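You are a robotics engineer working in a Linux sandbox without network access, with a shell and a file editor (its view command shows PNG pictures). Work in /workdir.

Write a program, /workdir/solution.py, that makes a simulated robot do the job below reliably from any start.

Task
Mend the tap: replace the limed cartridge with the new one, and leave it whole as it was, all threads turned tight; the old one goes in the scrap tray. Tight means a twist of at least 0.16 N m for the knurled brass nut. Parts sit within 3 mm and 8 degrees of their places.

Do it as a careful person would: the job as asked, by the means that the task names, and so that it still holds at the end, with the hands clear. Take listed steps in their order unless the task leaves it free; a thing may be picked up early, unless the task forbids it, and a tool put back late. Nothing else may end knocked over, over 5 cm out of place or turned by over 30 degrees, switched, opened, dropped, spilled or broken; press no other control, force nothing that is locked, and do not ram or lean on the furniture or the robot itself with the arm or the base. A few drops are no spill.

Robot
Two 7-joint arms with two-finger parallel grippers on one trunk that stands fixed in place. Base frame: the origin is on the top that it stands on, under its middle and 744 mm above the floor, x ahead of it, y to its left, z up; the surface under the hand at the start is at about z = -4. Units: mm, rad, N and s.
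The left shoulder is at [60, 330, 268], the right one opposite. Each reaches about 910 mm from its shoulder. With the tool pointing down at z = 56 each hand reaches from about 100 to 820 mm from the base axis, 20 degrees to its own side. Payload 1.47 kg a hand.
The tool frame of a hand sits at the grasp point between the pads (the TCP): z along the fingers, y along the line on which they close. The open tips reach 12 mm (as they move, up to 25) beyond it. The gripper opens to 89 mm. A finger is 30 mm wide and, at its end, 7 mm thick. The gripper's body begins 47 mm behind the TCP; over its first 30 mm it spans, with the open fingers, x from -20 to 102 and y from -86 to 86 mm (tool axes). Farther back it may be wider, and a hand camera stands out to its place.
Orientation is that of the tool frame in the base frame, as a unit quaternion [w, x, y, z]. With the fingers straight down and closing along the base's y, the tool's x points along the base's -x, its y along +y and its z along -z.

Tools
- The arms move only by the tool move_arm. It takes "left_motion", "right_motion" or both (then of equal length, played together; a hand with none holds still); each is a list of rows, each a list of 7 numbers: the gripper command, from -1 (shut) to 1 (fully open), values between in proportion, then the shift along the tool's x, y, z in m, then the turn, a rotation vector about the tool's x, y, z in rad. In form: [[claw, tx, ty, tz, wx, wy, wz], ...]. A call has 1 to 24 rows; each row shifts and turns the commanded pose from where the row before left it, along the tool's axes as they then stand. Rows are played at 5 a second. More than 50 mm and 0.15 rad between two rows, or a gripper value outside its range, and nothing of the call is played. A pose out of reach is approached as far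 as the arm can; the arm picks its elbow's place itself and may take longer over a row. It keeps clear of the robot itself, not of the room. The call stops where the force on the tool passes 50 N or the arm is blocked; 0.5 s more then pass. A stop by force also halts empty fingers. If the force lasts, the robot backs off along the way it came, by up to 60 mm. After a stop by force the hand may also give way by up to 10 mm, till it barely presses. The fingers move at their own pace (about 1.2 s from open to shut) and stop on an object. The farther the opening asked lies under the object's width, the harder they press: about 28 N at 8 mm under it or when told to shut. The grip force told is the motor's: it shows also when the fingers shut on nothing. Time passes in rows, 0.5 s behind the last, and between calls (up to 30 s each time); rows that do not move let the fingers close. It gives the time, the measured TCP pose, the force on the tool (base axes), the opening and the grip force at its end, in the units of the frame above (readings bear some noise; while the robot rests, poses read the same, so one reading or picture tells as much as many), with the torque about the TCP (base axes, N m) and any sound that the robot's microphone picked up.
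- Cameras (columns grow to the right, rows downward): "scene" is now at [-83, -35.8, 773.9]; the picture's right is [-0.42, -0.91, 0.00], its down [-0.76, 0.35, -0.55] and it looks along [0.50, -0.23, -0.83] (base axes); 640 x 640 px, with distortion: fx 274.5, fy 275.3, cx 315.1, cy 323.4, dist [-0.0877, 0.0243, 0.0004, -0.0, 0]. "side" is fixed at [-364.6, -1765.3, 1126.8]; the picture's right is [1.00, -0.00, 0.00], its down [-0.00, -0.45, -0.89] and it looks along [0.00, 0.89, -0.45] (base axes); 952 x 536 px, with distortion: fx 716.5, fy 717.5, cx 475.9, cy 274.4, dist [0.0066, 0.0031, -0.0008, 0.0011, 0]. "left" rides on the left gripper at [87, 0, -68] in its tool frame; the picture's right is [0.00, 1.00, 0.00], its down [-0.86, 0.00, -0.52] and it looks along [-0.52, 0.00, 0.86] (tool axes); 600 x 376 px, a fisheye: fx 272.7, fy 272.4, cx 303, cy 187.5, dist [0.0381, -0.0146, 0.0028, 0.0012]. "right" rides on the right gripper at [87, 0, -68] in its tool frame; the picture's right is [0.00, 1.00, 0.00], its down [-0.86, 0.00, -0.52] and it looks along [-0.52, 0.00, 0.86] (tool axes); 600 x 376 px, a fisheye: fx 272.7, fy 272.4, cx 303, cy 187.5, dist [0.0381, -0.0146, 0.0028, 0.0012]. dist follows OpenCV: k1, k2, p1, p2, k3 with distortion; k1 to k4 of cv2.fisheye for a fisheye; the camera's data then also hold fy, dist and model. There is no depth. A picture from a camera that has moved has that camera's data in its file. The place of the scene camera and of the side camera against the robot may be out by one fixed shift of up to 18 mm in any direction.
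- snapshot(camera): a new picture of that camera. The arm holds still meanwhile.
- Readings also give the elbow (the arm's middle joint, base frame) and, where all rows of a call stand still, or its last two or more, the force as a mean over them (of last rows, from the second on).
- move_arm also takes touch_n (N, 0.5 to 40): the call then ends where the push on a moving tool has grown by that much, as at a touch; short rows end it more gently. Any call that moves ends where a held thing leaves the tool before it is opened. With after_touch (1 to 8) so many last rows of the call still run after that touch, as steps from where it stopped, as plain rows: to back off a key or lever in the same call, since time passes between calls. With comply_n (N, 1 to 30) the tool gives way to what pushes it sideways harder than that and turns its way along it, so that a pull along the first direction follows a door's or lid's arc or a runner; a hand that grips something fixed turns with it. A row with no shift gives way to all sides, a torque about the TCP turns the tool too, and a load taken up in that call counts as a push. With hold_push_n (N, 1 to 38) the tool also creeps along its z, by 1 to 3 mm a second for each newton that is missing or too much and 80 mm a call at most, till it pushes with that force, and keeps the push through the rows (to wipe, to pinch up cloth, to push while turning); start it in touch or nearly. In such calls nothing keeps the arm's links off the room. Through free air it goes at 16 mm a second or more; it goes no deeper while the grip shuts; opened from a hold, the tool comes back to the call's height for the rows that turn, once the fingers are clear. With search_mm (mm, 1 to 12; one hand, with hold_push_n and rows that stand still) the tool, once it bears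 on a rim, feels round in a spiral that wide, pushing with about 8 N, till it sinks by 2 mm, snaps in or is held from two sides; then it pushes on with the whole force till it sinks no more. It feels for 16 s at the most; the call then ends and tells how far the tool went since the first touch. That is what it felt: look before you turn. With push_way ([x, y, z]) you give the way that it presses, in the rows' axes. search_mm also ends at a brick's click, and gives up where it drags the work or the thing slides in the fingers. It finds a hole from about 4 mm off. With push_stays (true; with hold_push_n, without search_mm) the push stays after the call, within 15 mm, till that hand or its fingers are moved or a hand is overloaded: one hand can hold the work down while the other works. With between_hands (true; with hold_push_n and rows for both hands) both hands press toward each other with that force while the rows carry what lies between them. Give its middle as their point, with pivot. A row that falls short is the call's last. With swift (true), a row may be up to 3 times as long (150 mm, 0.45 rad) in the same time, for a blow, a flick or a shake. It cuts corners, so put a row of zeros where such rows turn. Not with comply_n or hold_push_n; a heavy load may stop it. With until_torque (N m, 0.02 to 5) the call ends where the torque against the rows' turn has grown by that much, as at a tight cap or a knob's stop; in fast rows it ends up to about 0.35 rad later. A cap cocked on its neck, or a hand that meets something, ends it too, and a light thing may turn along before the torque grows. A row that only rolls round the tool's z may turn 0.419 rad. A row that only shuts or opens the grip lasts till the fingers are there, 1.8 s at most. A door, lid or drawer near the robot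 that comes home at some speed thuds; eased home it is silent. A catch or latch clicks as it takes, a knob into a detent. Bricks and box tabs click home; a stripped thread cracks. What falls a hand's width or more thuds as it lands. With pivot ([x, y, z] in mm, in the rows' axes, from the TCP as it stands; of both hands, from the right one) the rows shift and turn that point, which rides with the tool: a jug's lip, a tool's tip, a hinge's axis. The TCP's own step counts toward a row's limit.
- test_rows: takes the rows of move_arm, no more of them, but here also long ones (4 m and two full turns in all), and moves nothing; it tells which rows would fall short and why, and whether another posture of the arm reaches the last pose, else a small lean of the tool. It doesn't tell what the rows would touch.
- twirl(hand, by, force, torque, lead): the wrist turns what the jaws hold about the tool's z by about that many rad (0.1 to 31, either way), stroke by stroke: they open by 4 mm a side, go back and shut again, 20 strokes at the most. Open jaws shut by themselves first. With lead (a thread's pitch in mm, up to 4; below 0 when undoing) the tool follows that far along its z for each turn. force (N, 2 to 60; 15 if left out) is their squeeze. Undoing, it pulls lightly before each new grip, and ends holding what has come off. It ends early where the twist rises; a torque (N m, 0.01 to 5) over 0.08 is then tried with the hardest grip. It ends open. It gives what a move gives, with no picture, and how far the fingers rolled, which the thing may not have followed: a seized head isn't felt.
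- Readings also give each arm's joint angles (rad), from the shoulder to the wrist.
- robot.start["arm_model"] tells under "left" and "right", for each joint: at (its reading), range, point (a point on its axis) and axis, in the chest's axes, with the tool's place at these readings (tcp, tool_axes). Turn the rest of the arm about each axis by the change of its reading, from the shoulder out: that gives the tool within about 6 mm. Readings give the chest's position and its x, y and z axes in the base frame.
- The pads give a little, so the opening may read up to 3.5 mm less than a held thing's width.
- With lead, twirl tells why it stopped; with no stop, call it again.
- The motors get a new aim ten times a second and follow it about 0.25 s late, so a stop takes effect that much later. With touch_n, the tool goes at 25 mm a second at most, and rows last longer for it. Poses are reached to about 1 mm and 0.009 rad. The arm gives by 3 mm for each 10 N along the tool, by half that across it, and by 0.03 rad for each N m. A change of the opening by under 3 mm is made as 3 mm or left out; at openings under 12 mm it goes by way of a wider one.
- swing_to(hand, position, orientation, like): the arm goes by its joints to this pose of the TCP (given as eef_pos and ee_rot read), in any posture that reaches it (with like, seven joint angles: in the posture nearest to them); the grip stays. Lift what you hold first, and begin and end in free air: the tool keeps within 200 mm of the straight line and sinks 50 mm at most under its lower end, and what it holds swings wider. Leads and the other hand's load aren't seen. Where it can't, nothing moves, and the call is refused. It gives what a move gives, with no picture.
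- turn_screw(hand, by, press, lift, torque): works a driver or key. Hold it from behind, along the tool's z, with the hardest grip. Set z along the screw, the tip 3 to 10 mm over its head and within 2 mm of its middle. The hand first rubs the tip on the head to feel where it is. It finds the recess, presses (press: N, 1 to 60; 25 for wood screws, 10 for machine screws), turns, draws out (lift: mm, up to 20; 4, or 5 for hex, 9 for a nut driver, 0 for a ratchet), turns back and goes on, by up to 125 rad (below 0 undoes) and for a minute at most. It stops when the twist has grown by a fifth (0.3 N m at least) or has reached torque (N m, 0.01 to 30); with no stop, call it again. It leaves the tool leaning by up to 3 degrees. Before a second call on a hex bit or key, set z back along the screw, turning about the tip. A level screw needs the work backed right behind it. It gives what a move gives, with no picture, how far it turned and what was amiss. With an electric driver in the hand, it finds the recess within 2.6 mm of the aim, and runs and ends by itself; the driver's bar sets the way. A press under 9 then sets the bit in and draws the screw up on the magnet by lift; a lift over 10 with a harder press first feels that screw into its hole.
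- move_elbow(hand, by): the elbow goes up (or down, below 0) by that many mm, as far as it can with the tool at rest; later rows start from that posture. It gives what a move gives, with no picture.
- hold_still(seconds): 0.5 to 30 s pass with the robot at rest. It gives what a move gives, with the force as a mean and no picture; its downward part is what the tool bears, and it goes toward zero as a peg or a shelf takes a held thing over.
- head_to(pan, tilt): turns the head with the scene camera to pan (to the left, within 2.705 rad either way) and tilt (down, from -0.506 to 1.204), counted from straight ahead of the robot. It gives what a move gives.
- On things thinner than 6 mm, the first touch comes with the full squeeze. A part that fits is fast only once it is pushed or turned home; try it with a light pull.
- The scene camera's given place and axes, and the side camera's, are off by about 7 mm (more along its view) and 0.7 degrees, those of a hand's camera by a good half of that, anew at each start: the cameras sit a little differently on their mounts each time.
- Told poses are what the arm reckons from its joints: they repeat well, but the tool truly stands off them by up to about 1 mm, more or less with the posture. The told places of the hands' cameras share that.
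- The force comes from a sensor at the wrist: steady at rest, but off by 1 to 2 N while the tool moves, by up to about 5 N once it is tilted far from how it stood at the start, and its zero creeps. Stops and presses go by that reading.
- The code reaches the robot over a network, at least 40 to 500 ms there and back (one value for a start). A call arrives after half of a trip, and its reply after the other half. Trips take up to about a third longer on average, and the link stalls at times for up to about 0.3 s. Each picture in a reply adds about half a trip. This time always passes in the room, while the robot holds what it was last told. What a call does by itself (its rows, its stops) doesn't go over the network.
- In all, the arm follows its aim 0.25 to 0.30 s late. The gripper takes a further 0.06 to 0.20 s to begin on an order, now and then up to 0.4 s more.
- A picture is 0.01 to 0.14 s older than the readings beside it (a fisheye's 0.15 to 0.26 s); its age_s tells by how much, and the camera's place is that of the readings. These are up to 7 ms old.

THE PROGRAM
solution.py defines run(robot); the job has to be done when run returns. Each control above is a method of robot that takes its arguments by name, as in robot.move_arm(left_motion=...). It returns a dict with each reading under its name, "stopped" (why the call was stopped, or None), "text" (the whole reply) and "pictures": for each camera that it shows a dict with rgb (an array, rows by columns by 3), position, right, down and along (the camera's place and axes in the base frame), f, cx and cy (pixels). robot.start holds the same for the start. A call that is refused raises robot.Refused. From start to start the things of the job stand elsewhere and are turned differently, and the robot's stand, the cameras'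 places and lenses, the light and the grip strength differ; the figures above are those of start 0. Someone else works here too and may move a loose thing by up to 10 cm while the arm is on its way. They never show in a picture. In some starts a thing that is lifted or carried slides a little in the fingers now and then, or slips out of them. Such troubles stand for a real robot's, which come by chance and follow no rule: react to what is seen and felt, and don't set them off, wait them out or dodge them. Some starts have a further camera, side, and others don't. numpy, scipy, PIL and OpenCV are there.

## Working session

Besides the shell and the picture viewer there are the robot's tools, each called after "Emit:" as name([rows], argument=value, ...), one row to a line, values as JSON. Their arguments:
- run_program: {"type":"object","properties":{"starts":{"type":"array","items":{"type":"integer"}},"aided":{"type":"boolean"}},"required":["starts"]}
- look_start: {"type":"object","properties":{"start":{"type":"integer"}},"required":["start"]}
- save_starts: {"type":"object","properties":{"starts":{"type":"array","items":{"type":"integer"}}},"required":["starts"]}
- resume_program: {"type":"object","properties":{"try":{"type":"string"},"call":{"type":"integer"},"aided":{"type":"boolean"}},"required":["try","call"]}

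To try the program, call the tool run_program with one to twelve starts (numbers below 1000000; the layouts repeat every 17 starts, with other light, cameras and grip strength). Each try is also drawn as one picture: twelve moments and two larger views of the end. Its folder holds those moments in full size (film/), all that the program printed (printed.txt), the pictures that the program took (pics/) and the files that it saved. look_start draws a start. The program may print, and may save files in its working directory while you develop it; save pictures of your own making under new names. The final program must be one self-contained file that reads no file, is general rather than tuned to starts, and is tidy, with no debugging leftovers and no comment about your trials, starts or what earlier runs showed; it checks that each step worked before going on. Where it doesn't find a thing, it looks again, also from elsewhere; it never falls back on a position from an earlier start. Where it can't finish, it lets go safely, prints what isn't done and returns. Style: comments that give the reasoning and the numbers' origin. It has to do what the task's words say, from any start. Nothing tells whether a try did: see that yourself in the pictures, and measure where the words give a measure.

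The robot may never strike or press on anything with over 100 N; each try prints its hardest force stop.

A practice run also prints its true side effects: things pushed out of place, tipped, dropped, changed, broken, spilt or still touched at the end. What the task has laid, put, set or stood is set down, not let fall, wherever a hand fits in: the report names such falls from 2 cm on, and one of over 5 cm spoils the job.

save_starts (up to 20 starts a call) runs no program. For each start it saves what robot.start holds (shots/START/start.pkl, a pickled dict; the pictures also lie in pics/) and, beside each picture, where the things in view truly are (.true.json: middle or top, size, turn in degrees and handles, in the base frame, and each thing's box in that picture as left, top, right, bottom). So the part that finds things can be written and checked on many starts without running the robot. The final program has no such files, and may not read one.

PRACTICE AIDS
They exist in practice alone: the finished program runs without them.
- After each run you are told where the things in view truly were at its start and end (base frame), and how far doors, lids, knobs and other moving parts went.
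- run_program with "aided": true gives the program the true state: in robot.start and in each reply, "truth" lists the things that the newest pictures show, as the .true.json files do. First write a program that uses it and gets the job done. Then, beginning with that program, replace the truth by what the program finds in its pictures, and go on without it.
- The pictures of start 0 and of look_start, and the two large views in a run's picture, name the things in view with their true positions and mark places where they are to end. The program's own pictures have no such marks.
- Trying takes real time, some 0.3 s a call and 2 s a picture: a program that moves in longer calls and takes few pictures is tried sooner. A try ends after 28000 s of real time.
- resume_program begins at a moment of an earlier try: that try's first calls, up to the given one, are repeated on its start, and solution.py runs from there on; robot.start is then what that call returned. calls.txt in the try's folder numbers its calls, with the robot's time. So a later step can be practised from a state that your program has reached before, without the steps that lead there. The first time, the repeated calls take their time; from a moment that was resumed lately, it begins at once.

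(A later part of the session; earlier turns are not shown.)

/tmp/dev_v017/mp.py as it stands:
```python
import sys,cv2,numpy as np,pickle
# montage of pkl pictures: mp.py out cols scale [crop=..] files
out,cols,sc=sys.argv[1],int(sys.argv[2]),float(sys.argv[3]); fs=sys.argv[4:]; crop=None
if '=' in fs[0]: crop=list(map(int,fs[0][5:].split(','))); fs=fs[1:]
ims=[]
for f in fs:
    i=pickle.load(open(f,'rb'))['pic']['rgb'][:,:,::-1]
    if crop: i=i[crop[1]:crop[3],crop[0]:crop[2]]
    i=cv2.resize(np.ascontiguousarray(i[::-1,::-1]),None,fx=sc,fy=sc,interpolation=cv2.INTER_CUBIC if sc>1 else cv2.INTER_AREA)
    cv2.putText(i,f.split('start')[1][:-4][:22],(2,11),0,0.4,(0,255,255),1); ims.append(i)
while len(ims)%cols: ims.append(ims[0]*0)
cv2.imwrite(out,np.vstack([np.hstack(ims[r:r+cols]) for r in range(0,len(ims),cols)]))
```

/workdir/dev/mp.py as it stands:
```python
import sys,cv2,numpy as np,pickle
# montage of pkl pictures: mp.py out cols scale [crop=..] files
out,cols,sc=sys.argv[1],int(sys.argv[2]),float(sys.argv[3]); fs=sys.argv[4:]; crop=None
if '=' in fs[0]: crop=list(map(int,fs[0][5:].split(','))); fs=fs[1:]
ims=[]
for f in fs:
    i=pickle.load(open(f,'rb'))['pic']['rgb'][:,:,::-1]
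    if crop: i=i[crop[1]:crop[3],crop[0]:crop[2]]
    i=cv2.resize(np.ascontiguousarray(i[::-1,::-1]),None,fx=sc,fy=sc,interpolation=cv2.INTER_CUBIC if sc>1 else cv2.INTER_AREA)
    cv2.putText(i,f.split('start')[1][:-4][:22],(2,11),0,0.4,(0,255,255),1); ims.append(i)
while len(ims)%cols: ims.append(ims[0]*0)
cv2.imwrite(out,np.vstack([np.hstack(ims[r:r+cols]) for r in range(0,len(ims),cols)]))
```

Emit:
run_program(starts=[35,36,38,39,40,45,47,48], aided=true)

```text
start 35: the program ran to its end; ended at 1009 s after 558 calls; force stops 0; side effects: none; picture: runs/031_start35/film.png
truly, at the start (base frame, mm): new cartridge middle [391.0, -274.0, 51.0], turned -57.0 degrees; chrome tap cover middle [249.0, -154.0, 104.0], turned -80.0 degrees; black tap lever middle [220.0, -159.0, 144.0], turned -80.0 degrees; limed cartridge middle [249.0, -154.0, 111.0], turned -80.0 degrees; scrap tray top [283.0, -296.0, 16.0], turned -89.0 degrees; basin tap body middle [225.0, -158.0, 54.0], turned -80.0 degrees; red t-shirt middle [321.0, -772.0, 32.0], its own corners (two of the hem, then the upper outer ends) [[244.0, -791.0, 1.0], [313.0, -769.0, 1.0], [387.0, -860.0, 1.0], [253.0, -706.0, 1.0]], the middle of its top edge [407.0, -779.0, 5.0], 21% lying open; tap work board middle [259.0, -152.0, 13.0], turned -80.0 degrees; tap leaflet middle [542.0, -179.0, 133.0], turned -74.0 degrees; scrap tray middle [283.0, -296.0, 24.0], turned -89.0 degrees
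truly, at the end (base frame, mm): new cartridge middle [250.0, -154.0, 111.0], turned 37.0 degrees; chrome tap cover middle [250.0, -154.0, 104.0], turned -32.0 degrees; black tap lever middle [221.0, -159.0, 144.0], turned -80.0 degrees; limed cartridge middle [319.0, -312.0, 31.0], turned 87.0 degrees; scrap tray top [308.0, -290.0, 16.0], turned -85.0 degrees; scrap tray middle [308.0, -290.0, 24.0], turned -85.0 degrees; basin tap body middle [225.0, -158.0, 54.0], turned -79.0 degrees; tap work board middle [259.0, -152.0, 13.0], turned -80.0 degrees; tap leaflet middle [542.0, -179.0, 133.0], turned -74.0 degrees; facial steamer plug middle [392.0, 737.0, 215.0], turned -80.0 degrees; facial steamer cord middle [331.0, 723.0, 120.0]; facial steamer middle [204.0, 753.0, 229.0], turned -80.0 degrees; water jug middle [-8.0, 632.0, 172.0], turned -60.0 degrees
truly, parts that move: steamer tank lid turns from 0 (shut) to 115 (open) degrees: -0 at the start, -0 to -0 on the way, -0 at the end; steamer switch turns from 0 (shut) to 16 (open) degrees: -0 at the start, -0 to -0 on the way, -0 at the end

start 36: the program ran to its end; ended at 945 s after 516 calls; force stops 0; side effects: none; picture: runs/031_start36/film.png
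truly, at the start (base frame, mm): new cartridge middle [388.0, -277.0, 50.0], turned -34.0 degrees; chrome tap cover middle [281.0, -133.0, 103.0], turned -78.0 degrees; black tap lever middle [252.0, -139.0, 143.0], turned -78.0 degrees; scrap tray top [265.0, -304.0, 15.0], turned -78.0 degrees; basin tap body middle [256.0, -138.0, 53.0], turned -78.0 degrees; scrap tray middle [265.0, -304.0, 24.0], turned -78.0 degrees; tap leaflet middle [525.0, 27.0, 132.0], turned -78.0 degrees; tap work board middle [290.0, -131.0, 12.0], turned -78.0 degrees
truly, at the end (base frame, mm): new cartridge middle [281.0, -132.0, 110.0], turned -124.0 degrees; chrome tap cover middle [281.0, -133.0, 103.0], turned -97.0 degrees; black tap lever middle [252.0, -139.0, 143.0], turned -78.0 degrees; limed cartridge middle [271.0, -304.0, 30.0], turned 96.0 degrees; scrap tray top [263.0, -305.0, 15.0], turned -78.0 degrees; scrap tray middle [263.0, -305.0, 24.0], turned -78.0 degrees; basin tap body middle [257.0, -138.0, 53.0], turned -78.0 degrees; tap work board middle [291.0, -130.0, 12.0], turned -78.0 degrees; facial steamer plug middle [403.0, 761.0, 214.0], turned -78.0 degrees; steamer tank lid middle [196.0, 769.0, 214.0], turned to -0.0 degrees (shut 0.0, open 115.0); facial steamer middle [214.0, 773.0, 228.0], turned -78.0 degrees; facial steamer cord middle [343.0, 746.0, 119.0]; tap leaflet middle [525.0, 27.0, 132.0], turned -78.0 degrees
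truly, parts that move: steamer tank lid turns from 0 (shut) to 115 (open) degrees: -0 at the start, -0 to -0 on the way, -0 at the end

start 38: the program ran to its end; ended at 1002 s after 640 calls; force stops 0; side effects: none; picture: runs/031_start38/film.png
truly, at the start (base frame, mm): new cartridge middle [384.0, 1.0, 47.0], turned -158.0 degrees; chrome tap cover middle [296.0, -18.0, 100.0], turned -80.0 degrees; black tap lever middle [267.0, -23.0, 140.0], turned -80.0 degrees; scrap tray top [288.0, -159.0, 12.0], turned 2.0 degrees; tap leaflet middle [574.0, 65.0, 129.0], turned -82.0 degrees; basin tap body middle [271.0, -22.0, 50.0], turned -80.0 degrees; tap work board middle [306.0, -16.0, 9.0], turned -80.0 degrees; scrap tray middle [288.0, -159.0, 21.0], turned 2.0 degrees
truly, at the end (base frame, mm): new cartridge middle [296.0, -18.0, 107.0], turned -176.0 degrees; chrome tap cover middle [296.0, -18.0, 100.0], turned -104.0 degrees; black tap lever middle [267.0, -23.0, 140.0], turned -80.0 degrees; limed cartridge middle [298.0, -152.0, 51.0], turned 121.0 degrees; scrap tray top [288.0, -159.0, 12.0], turned 2.0 degrees; scrap tray middle [288.0, -159.0, 21.0], turned 2.0 degrees; basin tap body middle [271.0, -22.0, 50.0], turned -80.0 degrees; tap work board middle [306.0, -16.0, 9.0], turned -80.0 degrees; tap leaflet middle [574.0, 65.0, 129.0], turned -82.0 degrees

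start 39: the program ran to its end; ended at 860 s after 494 calls; force stops 0; side effects: none; picture: runs/031_start39/film.png
truly, at the start (base frame, mm): new cartridge middle [402.0, -18.0, 44.0], turned -74.0 degrees; chrome tap cover middle [249.0, -1.0, 97.0], turned -58.0 degrees; black tap lever middle [224.0, -16.0, 137.0], turned -58.0 degrees; scrap tray top [294.0, -167.0, 9.0], turned -58.0 degrees; tap leaflet middle [515.0, 124.0, 126.0], turned -61.0 degrees; scrap tray middle [294.0, -167.0, 18.0], turned -58.0 degrees; basin tap body middle [228.0, -14.0, 47.0], turned -58.0 degrees; tap work board middle [258.0, 5.0, 6.0], turned -58.0 degrees; red t-shirt middle [543.0, -549.0, 25.0], its own corners (two of the hem, then the upper outer ends) [[478.0, -595.0, -6.0], [535.0, -550.0, -6.0], [637.0, -607.0, -6.0], [456.0, -513.0, -6.0]], the middle of its top edge [626.0, -524.0, -2.0], 21% lying open
truly, at the end (base frame, mm): new cartridge middle [249.0, -1.0, 104.0], turned -101.0 degrees; chrome tap cover middle [249.0, -1.0, 97.0], turned -93.0 degrees; black tap lever middle [223.0, -15.0, 137.0], turned -61.0 degrees; limed cartridge middle [301.0, -163.0, 48.0], turned -170.0 degrees; scrap tray top [294.0, -167.0, 9.0], turned -58.0 degrees; scrap tray middle [294.0, -167.0, 18.0], turned -58.0 degrees; basin tap body middle [228.0, -14.0, 47.0], turned -58.0 degrees; tap work board middle [258.0, 5.0, 6.0], turned -58.0 degrees; tap leaflet middle [515.0, 124.0, 126.0], turned -61.0 degrees

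start 40: the program ran to its end; ended at 898 s after 507 calls; force stops 0; side effects: none; picture: runs/031_start40/film.png
truly, at the start (base frame, mm): new cartridge middle [418.0, 70.0, 46.0], turned -25.0 degrees; chrome tap cover middle [367.0, 163.0, 99.0], turned -149.0 degrees; black tap lever middle [352.0, 188.0, 140.0], turned -149.0 degrees; scrap tray top [198.0, 79.0, 11.0], turned -177.0 degrees; tap leaflet middle [538.0, -74.0, 128.0], turned -144.0 degrees; basin tap body middle [354.0, 184.0, 49.0], turned -149.0 degrees; tap work board middle [372.0, 154.0, 8.0], turned -149.0 degrees
truly, at the end (base frame, mm): new cartridge middle [367.0, 162.0, 107.0], turned -84.0 degrees; chrome tap cover middle [367.0, 162.0, 99.0], turned 147.0 degrees; black tap lever middle [352.0, 188.0, 140.0], turned -149.0 degrees; limed cartridge middle [203.0, 72.0, 50.0], turned 63.0 degrees; scrap tray top [198.0, 79.0, 11.0], turned -177.0 degrees; scrap tray middle [198.0, 79.0, 20.0], turned -177.0 degrees; basin tap body middle [354.0, 184.0, 49.0], turned -149.0 degrees; tap work board middle [372.0, 154.0, 8.0], turned -149.0 degrees; tap leaflet middle [538.0, -74.0, 128.0], turned -144.0 degrees

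start 45: the program ran to its end; ended at 742 s after 438 calls; force stops 0; side effects: none; picture: runs/031_start45/film.png
truly, at the start (base frame, mm): new cartridge middle [404.0, -210.0, 48.0], turned -160.0 degrees; chrome tap cover middle [288.0, -34.0, 101.0], turned -82.0 degrees; black tap lever middle [259.0, -38.0, 141.0], turned -82.0 degrees; scrap tray top [260.0, -205.0, 13.0], turned -82.0 degrees; scrap tray middle [260.0, -205.0, 21.0], turned -82.0 degrees; tap leaflet middle [565.0, 73.0, 129.0], turned -87.0 degrees; basin tap body middle [264.0, -38.0, 51.0], turned -82.0 degrees; tap work board middle [298.0, -33.0, 10.0], turned -82.0 degrees
truly, at the end (base frame, mm): new cartridge middle [288.0, -34.0, 108.0], turned -126.0 degrees; chrome tap cover middle [288.0, -34.0, 101.0], turned -88.0 degrees; black tap lever middle [259.0, -39.0, 141.0], turned -81.0 degrees; limed cartridge middle [265.0, -200.0, 52.0], turned 143.0 degrees; scrap tray top [261.0, -204.0, 13.0], turned -82.0 degrees; scrap tray middle [261.0, -204.0, 21.0], turned -82.0 degrees; basin tap body middle [263.0, -38.0, 51.0], turned -83.0 degrees; tap work board middle [298.0, -33.0, 10.0], turned -82.0 degrees

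start 47: the program ran to its end; ended at 820 s after 421 calls; force stops 0; side effects: none; picture: runs/031_start47/film.png
truly, at the start (base frame, mm): new cartridge middle [345.0, -184.0, 42.0], turned 82.0 degrees; chrome tap cover middle [257.0, -84.0, 95.0], turned -85.0 degrees; black tap lever middle [228.0, -87.0, 135.0], turned -85.0 degrees; scrap tray top [248.0, -228.0, 7.0], turned 21.0 degrees; tap leaflet middle [540.0, -80.0, 124.0], turned -88.0 degrees; scrap tray middle [248.0, -228.0, 16.0], turned 21.0 degrees; basin tap body middle [233.0, -86.0, 45.0], turned -85.0 degrees; tap work board middle [267.0, -84.0, 4.0], turned -85.0 degrees
truly, at the end (base frame, mm): new cartridge middle [258.0, -84.0, 102.0], turned 77.0 degrees; chrome tap cover middle [257.0, -84.0, 95.0], turned -17.0 degrees; black tap lever middle [228.0, -87.0, 135.0], turned -85.0 degrees; limed cartridge middle [249.0, -225.0, 46.0], turned 110.0 degrees; scrap tray top [248.0, -227.0, 7.0], turned 21.0 degrees; scrap tray middle [248.0, -227.0, 16.0], turned 21.0 degrees; basin tap body middle [233.0, -86.0, 45.0], turned -86.0 degrees; tap work board middle [267.0, -83.0, 4.0], turned -85.0 degrees; tap leaflet middle [540.0, -80.0, 124.0], turned -88.0 degrees; steamer tank lid middle [287.0, 821.0, 206.0], turned to -0.0 degrees (shut 0.0, open 115.0); water jug middle [83.0, 724.0, 164.0], turned -65.0 degrees; facial steamer middle [306.0, 822.0, 220.0], turned -85.0 degrees
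truly, parts that move: steamer tank lid turns from 0 (shut) to 115 (open) degrees: -0 at the start, -0 to -0 on the way, -0 at the end

start 48: the program ran to its end; ended at 1385 s after 808 calls; force stops 0; side effects: none; picture: runs/031_start48/film.png
truly, at the start (base frame, mm): new cartridge middle [368.0, 18.0, 49.0], turned 176.0 degrees; chrome tap cover middle [377.0, 167.0, 102.0], turned -137.0 degrees; black tap lever middle [357.0, 189.0, 143.0], turned -137.0 degrees; scrap tray top [251.0, 66.0, 14.0], turned -10.0 degrees; tap leaflet middle [553.0, -47.0, 131.0], turned -140.0 degrees; basin tap body middle [361.0, 186.0, 52.0], turned -137.0 degrees; tap work board middle [384.0, 160.0, 11.0], turned -137.0 degrees; scrap tray middle [251.0, 66.0, 23.0], turned -10.0 degrees
truly, at the end (base frame, mm): new cartridge middle [378.0, 169.0, 110.0], turned -38.0 degrees; chrome tap cover middle [377.0, 169.0, 102.0], turned -76.0 degrees; black tap lever middle [356.0, 189.0, 143.0], turned -134.0 degrees; limed cartridge middle [243.0, 56.0, 29.0], turned -146.0 degrees; scrap tray top [242.0, 60.0, 14.0], turned -9.0 degrees; scrap tray middle [242.0, 60.0, 23.0], turned -9.0 degrees; basin tap body middle [361.0, 187.0, 52.0], turned -137.0 degrees; tap work board middle [384.0, 161.0, 11.0], turned -137.0 degrees; tap leaflet middle [553.0, -47.0, 131.0], turned -140.0 degrees
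```

```bash
cd /workdir; cat dev/ev.sh; for s in 35 36 38 39 40 45 47 48; do echo "== $s"; grep -E "^(INJECT|Trying|Stopped|Not done|The tap|Going|RETRY not)" runs/031_start$s/printed.txt | cut -c1-140; done
```

```text
#!/bin/bash
# events of a try
grep -v '^$' /workdir/runs/$1/printed.txt | grep -E '^(INJECT|Trying|SIGHT|Stopped|Going|RETRY not|The tap|Trace)' | grep -v 'slipped in the' | sed -E 's/ \[[^]]*\] tilt/ tilt/; s/, /,/g; s/\.0([],])/\1/g; s/Trying again: //; s/ cartridge//; s/merit //; s/SIGHT/  s/' | cut -c1-130 | tail -n +3
== 35
INJECT limed cartridge [4.0, -24.0, 139.0]
Trying again: the limed cartridge slipped in the fingers.
INJECT ring [1.0, 0.0, 194.0]
Trying again: the ring slipped in the fingers.
INJECT lever [19.0, 70.0, 198.0]
Trying again: the lever slipped in the fingers.
The tap is mended and whole, and the limed cartridge is in the scrap tray.
== 36
INJECT cover [30.0, 121.0, 183.0]
Trying again: the cover slipped in the fingers.
INJECT limed cartridge [-43.0, -166.0, 140.0]
Trying again: the limed cartridge slipped in the fingers.
INJECT new cartridge [75.0, -164.0, 145.0]
Trying again: the new cartridge slipped in the fingers.
The tap is mended and whole, and the limed cartridge is in the scrap tray.
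== 38
INJECT lever [16.0, 139.0, 87.0]
Trying again: the lever slipped in the fingers.
INJECT nut [61.0, 220.0, 113.0]
Trying again: the nut slipped in the fingers.
INJECT new cartridge [-0.0, 1.0, 159.0]
The tap is mended and whole, and the limed cartridge is in the scrap tray.
== 39
INJECT new cartridge [1.0, 1.0, 159.0]
Trying again: the new cartridge slipped in the fingers.
INJECT ring [41.0, -81.0, 194.0]
Trying again: the ring slipped in the fingers.
Trying again: the nut is not where it was.
The tap is mended and whole, and the limed cartridge is in the scrap tray.
== 40
INJECT ring [-81.0, 120.0, 178.0]
Trying again: the ring slipped in the fingers.
INJECT nut [-1.0, 0.0, 193.0]
Trying again: the nut slipped in the fingers.
INJECT cover [6.0, 23.0, 197.0]
Trying again: the cover slipped in the fingers.
RETRY not bare
RETRY not bare
RETRY not bare
The tap is mended and whole, and the limed cartridge is in the scrap tray.
== 45
INJECT new cartridge [20.0, -42.0, 158.0]
Trying again: the new cartridge slipped in the fingers.
INJECT nut [40.0, -59.0, 195.0]
Trying again: the nut slipped in the fingers.
The tap is mended and whole, and the limed cartridge is in the scrap tray.
== 47
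INJECT lever [17.0, 139.0, 115.0]
Trying again: the lever slipped in the fingers.
INJECT cover [18.0, 73.0, 184.0]
Trying again: the cover slipped in the fingers.
The tap is mended and whole, and the limed cartridge is in the scrap tray.
== 48
INJECT cover [-40.0, 90.0, 184.0]
Trying again: the cover slipped in the fingers.
INJECT ring [29.0, -87.0, 179.0]
Trying again: the ring slipped in the fingers.
INJECT limed cartridge [-3.0, -55.0, 138.0]
Trying again: the limed cartridge slipped in the fingers.
INJECT new cartridge [1.0, 0.0, 159.0]
Trying again: the new cartridge slipped in the fingers.
Trying again: the nut is not where it was.
Trying again: the nut slipped in the fingers.
Trying again: the cover does not go onto the tap.
INJECT lever [25.0, 60.0, 198.0]
Trying again: the lever slipped in the fingers.
The tap is mended and whole, and the limed cartridge is in the scrap tray.
```

```bash
cd /workdir && grep -A12 "INJECT new" runs/031_start38/printed.txt | cut -c1-260; echo; grep -B2 -A3 "nut is not where" runs/031_start39/printed.txt | cut -c1-200; echo; bash dev/ev.sh 031_start40; echo;  bash dev/ev.sh 031_start48
```

```text
INJECT new cartridge [-0.0, 1.0, 159.0]
over t 563.9 r [295.6, -18.4, 167.5] yaw -41 F [0.3, 0.2, 1.2] M [0.01, 0.05, -0.01] w 17.5  | new cartridge [300.0, -19.0, 131.0] y-147.0 t16 in [-3.7, 2.3, 36.5] []
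TOUCH new cartridge gap 38.3 off [0. 0. 0.] t 566.9 r [295.7, -17.9, 167.4] yaw -41 F [0.2, 0.4, -0.1] M [-0.02, 0.07, -0.01] w 17.5  | new cartridge [300.0, -19.0, 131.0] y-147.0 t16 in [-3.9, 1.8, 36.4] []
  ease t 567.8 r [295.5, -18.0, 167.5] yaw -47 F [0.8, 1.0, 2.1] M [0.07, 0.07, 0.01] w 17.5  []
  ease t 568.7 r [296.3, -17.0, 167.5] yaw -53 F [-0.6, -0.4, 7.0] M [-0.02, 0.03, 0.0] w 17.5  []
  ease t 569.6 r [295.8, -16.5, 167.5] yaw -58 F [-1.7, -0.5, 8.9] M [0.11, 0.09, 0.01] w 17.5  []
  ease t 570.4 r [295.3, -15.7, 167.2] yaw -64 F [-2.4, 0.7, 10.3] M [0.15, 0.14, 0.02] w 17.5  []
  ease t 571.3 r [295.5, -15.9, 167.2] yaw -70 F [-2.0, 1.1, 11.5] M [0.21, 0.03, 0.02] w 17.5  []
  ease t 572.2 r [294.8, -14.9, 167.2] yaw -75 F [-2.5, 0.4, 15.4] M [0.19, 0.04, 0.02] w 17.5  []
TOUCH new cartridge gap 37.7 off [1.3 0.  0. ] t 579.6 r [293.9, -17.2, 166.8] yaw -41 F [-0.2, -0.2, 0.8] M [0.03, 0.08, -0.01] w 17.5  | new cartridge [298.0, -18.0, 131.0] y-148.0 t13 in [-3.6, 2.2, 35.8] []
  ease t 580.5 r [293.6, -16.8, 166.8] yaw -47 F [-1.6, -0.1, 3.5] M [0.04, 0.08, 0.01] w 17.5  []
  ease t 581.4 r [293.5, -16.7, 166.8] yaw -53 F [-1.5, -0.6, 6.9] M [0.06, 0.08, 0.0] w 17.5  []
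  ease t 582.2 r [293.8, -16.4, 166.8] yaw -58 F [-3.5, -0.8, 9.4] M [0.08, 0.18, 0.02] w 17.5  []

HOME ring 0.3 t 570.9 r [247.9, -0.7, 135.6] yaw -75 F [-0.2, -0.1, 4.4] M [-0.05, 0.05, 0.01] w 22.0  | ring [249.0, -1.0, 105.0] y90.0 t0 in [-0.5, 0.9, 30.6] []
still nut pic 34 merit 0.19 [434.3, -184.4, 5.4] tilt 0 err [-22.6, -20.4, 0.4] truetilt 0
Trying again: the nut is not where it was.
RETRY t 579.8 r [426.5, -171.3, 192.9] yaw 147 F [-0.1, 0.0, -0.1] M [-0.06, 0.03, 0.0] w 64.8  | nut [457.0, -164.0, 23.0] y83.0 t0 in [22.4, -22.5, 169.8] []
SIGHT nut pic 38 merit 0.73 [457.2, -163.7, 5.3] tilt 0 err [0.2, 0.3, 0.3] truetilt 0
still nut pic 39 merit 0.75 [456.1, -164.4, 5.3] tilt 0 err [-0.9, -0.4, 0.3] truetilt 0

INJECT ring [-81,120,178]
  s ring pic 13 0.78 tilt 0 err [0.3,1.1,0] truetilt 0
INJECT nut [-1,0,193]
  s nut pic 25 0.68 tilt 0 err [-0.5,-0,-0.8] truetilt 0
INJECT cover [6,23,197]
  s cover pic 31 0.40 tilt 90 err [-1.7,3.7,-1] truetilt 90
  s cover pic 35 0.38 tilt 90 err [-0.5,1.3,-1] truetilt 90
RETRY not bare
  s lever pic 40 0.66 tilt 13 err [-0.1,0.1,0.4] truetilt 13 dyaw 0.6
RETRY not bare
  s lever pic 45 0.67 tilt 13 err [0.1,-0.2,0.4] truetilt 13 dyaw 0.5
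RETRY not bare
  s lever pic 50 0.66 tilt 13 err [-0,-0.3,0.4] truetilt 13 dyaw 0.7
  s cover pic 54 0.66 tilt 0 err [1.6,0.5,0.5] truetilt 0
The tap is mended and whole,and the limed is in the scrap tray.

INJECT cover [-40,90,184]
  s cover pic 11 0.31 tilt 90 err [216.5,-136.2,-7.1] truetilt 180
  s cover pic 15 0.51 tilt 180 err [0.3,-1.2,0.4] truetilt 180
  s cover pic 20 0.42 tilt 90 err [1.8,0.8,-1.1] truetilt 90
  s cover pic 25 0.56 tilt 0 err [0.5,-0.5,0.4] truetilt 0
INJECT ring [29,-87,179]
  s ring pic 30 0.69 tilt 0 err [-1.3,-0.6,-4.1] truetilt 19
  s ring pic 35 0.68 tilt 0 err [-0.7,-1.1,-0.1] truetilt 0
INJECT limed [-3,-55,138]
  s limed pic 39 0.72 tilt 90 err [-0.2,-1,0.4] truetilt 90
  s limed pic 45 0.72 tilt 90 err [-0.3,-1.2,0.4] truetilt 90
INJECT new [1,0,159]
  s new pic 51 0.62 tilt 54 err [0.1,0,-2.3] truetilt 55
  s new pic 56 0.57 tilt 0 err [0.4,-1,0.6] truetilt 0
the nut is not where it was.
  s nut pic 66 0.66 tilt 0 err [1,-0.4,0.4] truetilt 0
  s nut pic 72 0.70 tilt 0 err [1.3,-0.5,0.4] truetilt 0
the cover does not go onto the tap.
  s cover pic 81 0.58 tilt 0 err [0.1,0.3,0.4] truetilt 0
INJECT lever [25,60,198]
  s lever pic 89 0.68 tilt 13 err [0.1,-0.7,0.3] truetilt 13 dyaw -0.1
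The tap is mended and whole,and the limed is in the scrap tray.
```

```bash
cd /workdir && grep -A200 "INJECT new" runs/031_start38/printed.txt | grep -E "^(TOUCH|HOME|over)" | head -24| cut -c1-230; echo; grep -B3 "INJECT new" runs/031_start38/printed.txt | cut -c1-230; echo;  grep -A150 "nut is not where" runs/031_start48/printed.txt | grep -vE "^(  ease|tighten|screw)" | cut -c1-250 | head -60
```

```text
over t 563.9 r [295.6, -18.4, 167.5] yaw -41 F [0.3, 0.2, 1.2] M [0.01, 0.05, -0.01] w 17.5  | new cartridge [300.0, -19.0, 131.0] y-147.0 t16 in [-3.7, 2.3, 36.5] []
TOUCH new cartridge gap 38.3 off [0. 0. 0.] t 566.9 r [295.7, -17.9, 167.4] yaw -41 F [0.2, 0.4, -0.1] M [-0.02, 0.07, -0.01] w 17.5  | new cartridge [300.0, -19.0, 131.0] y-147.0 t16 in [-3.9, 1.8, 36.4] []
TOUCH new cartridge gap 37.7 off [1.3 0.  0. ] t 579.6 r [293.9, -17.2, 166.8] yaw -41 F [-0.2, -0.2, 0.8] M [0.03, 0.08, -0.01] w 17.5  | new cartridge [298.0, -18.0, 131.0] y-148.0 t13 in [-3.6, 2.2, 35.8] []
TOUCH new cartridge gap 38.2 off [0.  1.3 0. ] t 592.9 r [296.2, -16.5, 167.3] yaw -41 F [-0.2, 0.1, 0.7] M [-0.03, 0.06, -0.01] w 17.5  | new cartridge [300.0, -17.0, 131.0] y-148.0 t11 in [-3.2, 1.9, 36.3] []
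TOUCH new cartridge gap 38.4 off [-1.3  0.   0. ] t 605.1 r [296.4, -19.0, 167.5] yaw -41 F [0.0, 0.4, 0.4] M [0.03, 0.08, -0.01] w 17.5  | new cartridge [299.0, -19.0, 131.0] y-148.0 t7 in [-1.9, 1.8, 36.5] []
TOUCH new cartridge gap 37.9 off [-0.  -1.3  0. ] t 618.0 r [294.4, -19.1, 167.0] yaw -41 F [-0.4, 0.3, 0.9] M [0.02, 0.09, -0.01] w 17.5  | new cartridge [297.0, -19.0, 130.0] y-148.0 t7 in [-2.0, 1.8, 37.0] []
TOUCH new cartridge gap 38.2 off [2.5 0.  0. ] t 630.3 r [293.4, -16.1, 167.3] yaw -41 F [0.2, 0.0, 0.8] M [0.02, 0.09, -0.01] w 17.5  | new cartridge [296.0, -16.0, 131.0] y-148.0 t7 in [-2.0, 1.5, 36.3] []
TOUCH new cartridge gap 37.9 off [1.8 1.8 0. ] t 641.6 r [296.0, -15.3, 167.0] yaw -41 F [0.0, -0.1, 0.9] M [0.02, 0.05, -0.01] w 17.5  | new cartridge [297.0, -16.0, 131.0] y-147.0 t4 in [-1.2, 0.2, 36.0] []
TOUCH new cartridge gap 38.2 off [0.  2.5 0. ] t 652.3 r [297.6, -15.5, 167.3] yaw -41 F [0.4, 0.0, 1.1] M [-0.01, 0.02, -0.01] w 17.5  | new cartridge [299.0, -16.0, 131.0] y-147.0 t4 in [-1.3, 0.6, 36.3] []
TOUCH new cartridge gap 38.2 off [-1.8  1.8  0. ] t 663.0 r [298.5, -18.0, 167.3] yaw -41 F [-0.4, -0.2, 1.1] M [0.03, 0.02, -0.01] w 17.5  | new cartridge [299.0, -18.0, 131.0] y-147.0 t4 in [-0.4, 0.5, 36.3] []
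TOUCH new cartridge gap 34.4 off [-2.5  0.   0. ] t 674.1 r [296.5, -20.4, 163.5] yaw -41 F [-0.3, -0.3, 0.1] M [-0.01, 0.09, 0.0] w 17.5  | new cartridge [297.0, -21.0, 128.0] y-147.0 t5 in [-0.9, 0.1, 35.5] []
HOME new cartridge -0.4 t 697.8 r [296.8, -11.8, 170.9] yaw -70 F [-3.3, 0.3, 24.6] M [-0.13, 0.14, -0.02] w 0.0  | new cartridge [296.0, -18.0, 107.0] y-176.0 t0 in [-6.2, -3.4, 63.8] []
over t 734.6 r [294.6, -18.0, 216.2] yaw -82 F [0.0, 0.0, -0.2] M [0.01, 0.03, -0.01] w 28.3  | ring [295.0, -18.0, 196.0] y-123.0 t0 in [-0.0, 0.3, 20.2] []
TOUCH ring gap 21.0 off [0. 0. 0.] t 743.1 r [295.4, -18.1, 149.5] yaw -82 F [-0.1, -0.1, 0.1] M [0.04, 0.03, -0.01] w 28.3  | ring [295.0, -18.0, 129.0] y-123.0 t0 in [0.0, -0.3, 20.5] []
TOUCH ring gap -0.1 off [0. 0. 0.] t 750.5 r [295.9, -17.9, 128.4] yaw -82 F [0.0, 0.1, 0.4] M [0.01, 0.03, 0.0] w 28.3  | ring [296.0, -18.0, 108.0] y-123.0 t0 in [-0.2, 0.1, 20.4] []
HOME ring -0.4 t 758.5 r [295.9, -17.2, 138.2] yaw -82 F [-0.4, -0.6, 4.4] M [-0.02, 0.06, -0.01] w 22.4  | ring [296.0, -18.0, 107.0] y-124.0 t0 in [-1.0, 0.0, 31.2] []
over t 785.9 r [295.3, -18.3, 218.9] yaw -1 F [-0.2, 0.0, -0.7] M [0.03, 0.04, -0.01] w 45.8  | nut [294.0, -18.0, 208.0] y-134.0 t0 in [1.3, 0.3, 10.9] []
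TOUCH nut gap 6.2 off [0. 0. 0.] t 801.0 r [296.6, -18.3, 115.9] yaw -1 F [1.8, 0.2, -1.5] M [0.05, -0.06, -0.01] w 45.5  | nut [296.0, -18.0, 105.0] y-135.0 t0 in [0.6, 0.3, 10.9] []
HOME nut 0.1 t 877.1 r [296.3, -17.0, 142.5] yaw -65 F [0.0, -0.2, 0.8] M [0.04, 0.08, 0.0] w 28.0  | nut [296.0, -18.0, 99.0] y-127.0 t0 in [-0.7, -0.9, 43.5] []
over t 910.8 r [295.4, -17.2, 222.2] yaw -127 F [0.4, -0.3, 0.2] M [0.09, 0.09, 0.0] w 55.3  | cover [295.0, -18.0, 212.0] y-103.0 t1 in [-0.8, 0.1, 10.2] []
TOUCH cover gap 39.5 off [0. 0. 0.] t 918.7 r [295.2, -17.9, 149.7] yaw -127 F [-0.1, 0.0, 0.0] M [0.05, 0.06, 0.0] w 55.3  | cover [295.0, -19.0, 139.0] y-104.0 t0 in [-1.0, 0.5, 10.7] []
TOUCH cover gap 1.9 off [0. 0. 0.] t 928.7 r [296.0, -17.3, 112.1] yaw -127 F [0.4, 0.3, 0.9] M [0.09, 0.08, 0.0] w 55.3  | cover [296.0, -18.0, 101.0] y-104.0 t0 in [-0.5, 0.4, 11.1] []
HOME cover 0.0 t 938.5 r [296.2, -17.1, 147.4] yaw -127 F [-3.3, -4.7, 14.2] M [-0.17, 0.17, -0.03] w 28.3  | cover [296.0, -18.0, 100.0] y-104.0 t0 in [-0.7, 0.3, 47.4] ['heard: snap']
over t 963.1 r [295.6, -17.8, 219.7] yaw -169 F [0.0, 0.1, -0.2] M [0.06, 0.06, 0.0] w 31.8  | lever [265.0, -23.0, 205.0] y-80.0 t0 in [-31.0, -0.8, 14.8] []

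still new cartridge pic 42 merit 0.71 [384.5, 2.0, 8.6] tilt 0 err [0.5, 1.0, 0.8] truetilt 0
take t 550.4 r [384.9, 1.9, 69.3] yaw -123 F [0.1, -0.2, 0.5] M [0.0, 0.04, 0.0] w 17.8  | new cartridge [384.0, 1.0, 47.0] y-158.0 t1 in [-1.2, -0.1, 22.3] []
take t 557.9 r [384.6, 1.7, 69.2] yaw -33 F [0.0, -0.3, 0.5] M [0.0, 0.04, -0.01] w 17.8  | new cartridge [384.0, 2.0, 47.0] y-158.0 t1 in [0.5, -0.0, 22.2] []
INJECT new cartridge [-0.0, 1.0, 159.0]

Trying again: the nut is not where it was.
RETRY t 811.4 l [594.7, 283.5, 91.8] yaw 86 F [0.2, 0.1, 0.1] M [-0.01, 0.09, -0.01] w 65.5  | nut [557.0, 317.0, 28.0] y12.0 t0 in [-30.5, 40.1, 63.9] []
SIGHT nut pic 66 merit 0.66 [558.0, 316.6, 10.4] tilt 0 err [1.0, -0.4, 0.4] truetilt 0
still nut pic 67 merit 0.72 [555.8, 314.7, 10.4] tilt 0 err [-1.2, -2.3, 0.4] truetilt 0
still nut pic 68 merit 0.35 [555.9, 314.4, 10.4] tilt 0 err [-1.1, -2.6, 0.4] truetilt 0
take t 850.0 l [556.5, 314.6, 38.9] yaw 88 F [-0.2, 0.0, 0.3] M [-0.01, 0.04, -0.02] w 45.5  | nut [557.0, 317.0, 28.0] y12.0 t0 in [-2.4, -0.4, 10.9] []
  EVENT t 851.7 l [556.2, 315.6, 115.7] yaw 88 F [-0.1, 0.7, 0.6] M [-0.06, 0.04, -0.01] w 23.5  ['stopped in row 6 (left hand): the held thing left the tool; the commanded pose is now the ']
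Trying again: the nut slipped in the fingers.
RETRY t 851.7 l [556.2, 315.6, 115.7] yaw 88 F [-0.1, 0.7, 0.6] M [-0.06, 0.04, -0.01] w 23.5  | nut [556.0, 315.0, 28.0] y13.0 t0 in [0.7, 0.6, 87.7] ['stopped in row 6 (left hand): the held thing left the tool; the commanded pose is now the ']
SIGHT nut pic 72 merit 0.70 [557.3, 314.5, 10.4] tilt 0 err [1.3, -0.5, 0.4] truetilt 0
still nut pic 73 merit 0.73 [555.1, 312.4, 10.4] tilt 0 err [-0.9, -2.6, 0.4] truetilt 0
still nut pic 74 merit 0.34 [554.8, 313.1, 10.4] tilt 0 err [-1.2, -1.9, 0.4] truetilt 0
take t 892.9 l [554.8, 313.4, 39.3] yaw 77 F [-0.6, 0.2, 0.3] M [-0.01, 0.04, -0.02] w 46.8  | nut [555.0, 315.0, 28.0] y13.0 t0 in [-1.6, 0.2, 11.3] []
over t 903.5 l [377.4, 167.5, 207.6] yaw -81 F [-0.2, 0.4, -0.5] M [-0.05, 0.03, -0.03] w 46.8  | nut [378.0, 166.0, 197.0] y-145.0 t0 in [-1.6, 0.4, 10.6] []
TOUCH nut gap 10.6 off [0. 0. 0.] t 915.6 l [376.9, 167.4, 122.1] yaw -81 F [0.3, 0.7, 0.8] M [-0.01, 0.06, -0.03] w 46.8  | nut [377.0, 166.0, 111.0] y-145.0 t0 in [-1.4, -0.1, 11.1] []
take t 928.8 l [377.1, 168.3, 116.4] yaw -81 F [0.0, 0.2, 0.3] M [-0.03, 0.06, -0.01] w 45.5  | nut [377.0, 168.0, 107.0] y-38.0 t0 in [-0.3, -0.2, 9.4] []
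take t 942.6 l [377.3, 167.8, 115.1] yaw -81 F [-0.1, -0.1, 0.4] M [-0.03, 0.07, -0.02] w 46.8  | nut [377.0, 168.0, 106.0] y70.0 t0 in [0.3, -0.3, 9.1] []
take t 957.8 l [377.4, 168.0, 114.3] yaw -81 F [-3.0, -0.2, 1.3] M [-0.08, 0.01, 0.0] w 46.0  | nut [378.0, 168.0, 104.0] y177.0 t0 in [-0.1, 0.6, 10.3] []
take t 972.9 l [377.3, 168.1, 112.2] yaw -82 F [-0.1, 0.2, 0.1] M [-0.06, 0.1, -0.02] w 46.8  | nut [378.0, 168.0, 103.0] y-76.0 t0 in [-0.2, 0.7, 9.2] []
take t 987.5 l [377.7, 167.7, 111.5] yaw -81 F [-0.1, 0.0, 0.1] M [-0.02, 0.06, -0.01] w 46.5  | nut [378.0, 168.0, 102.0] y31.0 t0 in [0.3, 0.4, 9.5] []
take t 994.1 l [377.5, 167.7, 111.4] yaw -107 F [-0.2, -0.1, 0.4] M [-0.01, 0.07, -0.01] w 46.5  | nut [378.0, 168.0, 101.0] y6.0 t0 in [0.4, 0.4, 10.4] []
HOME nut 0.2 t 1005.9 l [378.1, 167.6, 144.4] yaw -118 F [-0.2, -0.3, 0.6] M [-0.02, 0.06, -0.01] w 27.5  | nut [378.0, 168.0, 101.0] y-5.0 t0 in [0.3, -0.4, 43.4] []
still cover pic 75 merit 0.65 [424.0, 320.6, 10.4] tilt 0 err [-2.0, -2.4, 0.4] truetilt 0
still cover pic 76 merit 0.43 [424.0, 320.1, 10.4] tilt 0 err [-2.0, -2.9, 0.4] truetilt 0
take t 1028.4 l [423.4, 319.3, 42.2] yaw 88 F [-0.3, 0.1, 0.1] M [-0.05, 0.03, -0.02] w 53.5  | cover [424.0, 323.0, 32.0] y-17.0 t0 in [-3.7, -0.4, 10.2] []
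take t 1035.6 l [424.3, 320.6, 41.8] yaw 179 F [0.1, -0.3, 0.1] M [0.0, 0.11, -0.02] w 53.5  | cover [424.0, 321.0, 32.0] y-16.0 t0 in [-0.4, -0.5, 9.8] []
over t 1040.8 l [377.3, 167.7, 209.9] yaw 153 F [0.3, -0.4, -0.3] M [0.01, 0.13, -0.01] w 53.5  | cover [377.0, 168.0, 178.0] y-42.0 t0 in [-0.3, -0.1, 31.9] []
TOUCH cover gap 23.6 off [0. 0. 0.] t 1052.6 l [377.9, 167.9, 135.6] yaw 153 F [0.5, 0.2, 1.3] M [-0.01, 0.13, -0.01] w 53.5  | cover [377.0, 168.0, 104.0] y-42.0 t1 in [-0.9, 0.1, 31.6] []
TOUCH cover gap 23.3 off [1.3 0.  0. ] t 1061.3 l [378.5, 167.6, 135.3] yaw 153 F [-0.1, -0.5, 1.3] M [0.08, 0.16, -0.01] w 53.5  | cover [378.0, 168.0, 104.0] y-42.0 t1 in [-0.7, -0.3, 31.3] []
TOUCH cover gap 24.7 off [0.  1.3 0. ] t 1069.7 l [377.4, 167.3, 136.7] yaw 153 F [0.0, 1.7, 0.1] M [0.0, -0.07, -0.01] w 53.5  | cover [377.0, 168.0, 105.0] y-42.0 t1 in [-0.6, -0.3, 31.7] []
TOUCH cover gap 25.4 off [-1.3  0.   0. ] t 1078.2 l [376.7, 167.9, 137.4] yaw 153 F [-0.6, 0.3, -0.8] M [-0.03, 0.03, 0.01] w 53.5  | cover [376.0, 168.0, 106.0] y-42.0 t1 in [-0.8, 0.1, 31.4] []
TOUCH cover gap 23.4 off [-0.  -1.3  0. ] t 1088.5 l [377.5, 168.2, 135.4] yaw 153 F [0.8, 1.4, -0.5] M [-0.17, 0.09, -0.01] w 53.5  | cover [377.0, 169.0, 104.0] y-42.0 t1 in [-0.8, -0.6, 31.4] []
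TOUCH cover gap 23.1 off [2.5 0.  0. ] t 1098.9 l [378.5, 167.4, 135.1] yaw 153 F [5.2, -1.6, 1.2] M [-0.01, 0.13, -0.01] w 53.5  | cover [378.0, 168.0, 104.0] y-42.0 t0 in [-0.4, -0.2, 31.1] []
TOUCH cover gap 23.5 off [1.8 1.8 0. ] t 1108.2 l [378.6, 167.0, 135.5] yaw 153 F [1.1, -6.6, 0.6] M [0.09, 0.08, -0.01] w 53.5  | cover [378.0, 167.0, 104.0] y-42.0 t0 in [-0.4, 0.3, 31.5] []
TOUCH cover gap 25.5 off [0.  2.5 0. ] t 1117.4 l [377.6, 166.0, 137.5] yaw 153 F [-6.5, -5.4, 0.8] M [0.01, 0.06, -0.01] w 53.5  | cover [377.0, 166.0, 106.0] y-42.0 t0 in [-0.5, 0.2, 31.5] []
TOUCH cover gap 25.6 off [-1.8  1.8  0. ] t 1127.4 l [376.6, 166.3, 137.6] yaw 153 F [-8.4, -1.1, 0.1] M [0.03, 0.07, -0.02] w 53.5  | cover [376.0, 167.0, 106.0] y-42.0 t1 in [-0.9, -0.5, 31.6] []
TOUCH cover gap 23.7 off [-2.5  0.   0. ] t 1137.0 l [376.2, 167.6, 135.7] yaw 153 F [-7.0, 2.5, -1.7] M [-0.03, 0.07, -0.01] w 53.5  | cover [376.0, 168.0, 104.0] y-42.0 t1 in [-0.6, -0.4, 31.7] []
TOUCH cover gap 23.5 off [-1.8 -1.8  0. ] t 1147.2 l [376.9, 168.2, 135.5] yaw 152 F [-0.3, 11.4, -2.6] M [-0.05, 0.1, -0.01] w 53.5  | cover [376.0, 168.0, 104.0] y-43.0 t1 in [-0.8, 0.3, 31.5] []
TOUCH cover gap 23.8 off [-0.  -2.5  0. ] t 1158.3 l [378.1, 168.8, 135.8] yaw 153 F [3.8, 9.6, -2.1] M [-0.14, 0.17, -0.01] w 53.5  | cover [377.0, 169.0, 104.0] y-42.0 t1 in [-0.9, 0.1, 31.8] []
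TOUCH cover gap 23.3 off [ 1.8 -1.8  0. ] t 1168.3 l [378.5, 168.8, 135.3] yaw 153 F [7.8, 5.4, -1.1] M [-0.05, 0.22, -0.01] w 53.5  | cover [378.0, 169.0, 104.0] y-42.0 t1 in [-0.3, -0.1, 31.3] []
Trying again: the cover does not go onto the tap.
RETRY t 1173.6 l [379.5, 169.6, 136.0] yaw 152 F [4.3, 0.3, -3.4] M [-0.23, 0.29, 0.01] w 53.5  | cover [378.0, 170.0, 105.0] y-42.0 t1 in [-1.2, -0.1, 31.0] []
off t 1178.1 l [381.1, 171.4, 224.6] yaw 153 F [9.3, 6.7, -1.9] M [-0.01, 0.13, -0.01] w 53.5  | cover [380.0, 172.0, 193.0] y-42.0 t1 in [-1.1, -0.1, 31.6] | body [361.0, 187.0, 52.0] y-137.0 t0 in [-24.1, -5.2, 172.7] []
down t 1188.7 l [455.9, 348.9, 64.5] yaw 149 F [0.0, 0.2, 0.7] M [-0.02, 0.12, -0.01] w 53.5  | cover [455.0, 349.0, 33.0] y-46.0 t1 in [-1.0, -0.0, 31.5] []
SIGHT cover pic 81 merit 0.58 [456.1, 348.3, 10.4] tilt 0 err [0.1, 0.3, 0.4] truetilt 0
still cover pic 82 merit 0.65 [456.9, 346.7, 10.4] tilt 0 err [0.9, -1.3, 0.4] truetilt 0
still cover pic 83 merit 0.52 [457.3, 345.7, 10.4] tilt 0 err [1.3, -2.3, 0.4] truetilt 0
take t 1226.7 l [456.9, 345.8, 42.3] yaw 148 F [-0.1, -0.7, 0.8] M [0.03, 0.15, -0.01] w 53.5  | cover [455.0, 347.0, 33.0] y-46.0 t0 in [-2.2, -0.0, 9.3] []
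take t 1234.0 l [457.2, 346.0, 42.2] yaw -122 F [0.2, -0.1, 0.9] M [-0.04, 0.13, -0.01] w 53.5  | cover [457.0, 346.0, 33.0] y-47.0 t1 in [-0.1, -0.2, 9.2] []
over t 1241.1 l [377.4, 167.5, 210.5] yaw -151 F [0.4, -0.3, 0.7] M [-0.01, 0.16, -0.01] w 53.5  | cover [377.0, 167.0, 201.0] y-76.0 t1 in [-0.6, 0.2, 9.5] []
TOUCH cover gap 1.6 off [0. 0. 0.] t 1255.6 l [377.4, 167.9, 113.6] yaw -151 F [0.1, 0.2, 0.7] M [-0.04, 0.16, 0.0] w 53.5  | cover [377.0, 168.0, 104.0] y-76.0 t1 in [-0.3, -0.2, 9.6] []
  EVENT t 1265.5 l [378.0, 167.7, 149.5] yaw -151 F [-4.8, 0.2, 14.2] M [0.07, 0.35, 0.0] w 29.2  ['heard: snap']
HOME cover 0.3 t 1265.5 l [378.0, 167.7, 149.5] yaw -151 F [-4.8, 0.2, 14.2] M [0.07, 0.35, 0.0] w 29.2  | cover [377.0, 169.0, 102.0] y-76.0 t0 in [-0.3, -1.4, 47.5] ['heard: snap']
still lever pic 84 merit 0.67 [522.8, 213.9, 13.8] tilt 13 err [-0.5, -1.9, 0.4] truetilt 13 dyaw 0.6
still lever pic 85 merit 0.68 [523.3, 214.4, 13.8] tilt 13 err [-0.1, -1.5, 0.4] truetilt 13 dyaw 0.8
take t 1286.3 l [519.0, 219.3, 40.2] yaw 133 F [-0.5, -0.8, 0.0] M [0.02, 0.09, -0.01] w 32.0  | lever [502.0, 240.0, 19.0] y-140.0 t13 in [-30.7, -1.7, 14.9] []
INJECT lever [25.0, 60.0, 198.0]
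Trying again: the lever slipped in the fingers.
RETRY t 1292.8 l [438.5, 190.3, 208.8] yaw 133 F [-0.3, -0.2, 0.1] M [-0.04, 0.12, -0.01] w 0.0  | lever [495.0, 224.0, 19.0] y-171.0 t13 in [-4.7, -65.5, 189.8] []
SIGHT lever pic 89 merit 0.68 [500.0, 192.1, 13.9] tilt 13 err [0.1, -0.7, 0.3] truetilt 13 dyaw -0.1
```

```bash
cd /workdir && grep -h "^HOME new" runs/0{26,27,28,31}_*/printed.txt | sed -E 's/.*cartridge (-?[0-9.]+) t .* in \[([^]]*)\].*/\1 (\2)/' | tr '\n' ';'; python dev/mp.py /tmp/a.png 2 1 runs/031_start48/{068,076}.pkl runs/031_start40/{036,041}.pkl
```

```text
-0.4 (-2.2, -0.4, 64.1);-0.0 (-1.3, -0.6, 63.7);0.1 (-2.3, -0.2, 63.8);-0.4 (0.6, -1.5, 63.4);-0.3 (0.0, -2.2, 63.6);-0.1 (-3.2, -2.2, 64.6);0.0 (-1.7, -0.5, 63.4);-0.6 (-0.8, -1.6, 63.7);-0.1 (-0.6, 0.5, 62.8);0.0 (-1.7, 0.2, 63.3);-0.4 (-1.0, -2.0, 63.1);-0.3 (-0.7, -0.2, 63.9);-0.3 (-1.1, 0.7, 63.3);-0.3 (-1.1, -0.6, 63.7);-0.3 (-0.2, 0.3, 63.6);-0.3 (-0.8, -1.3, 63.8);-0.4 (-6.2, -3.4, 63.8);-0.1 (-0.8, 1.0, 62.9);-0.0 (-1.6, -1.3, 63.2);-0.3 (0.5, 0.7, 63.5);-0.0 (-1.5, -0.4, 63.7);-0.4 (-0.9, 0.1, 62.7);
```

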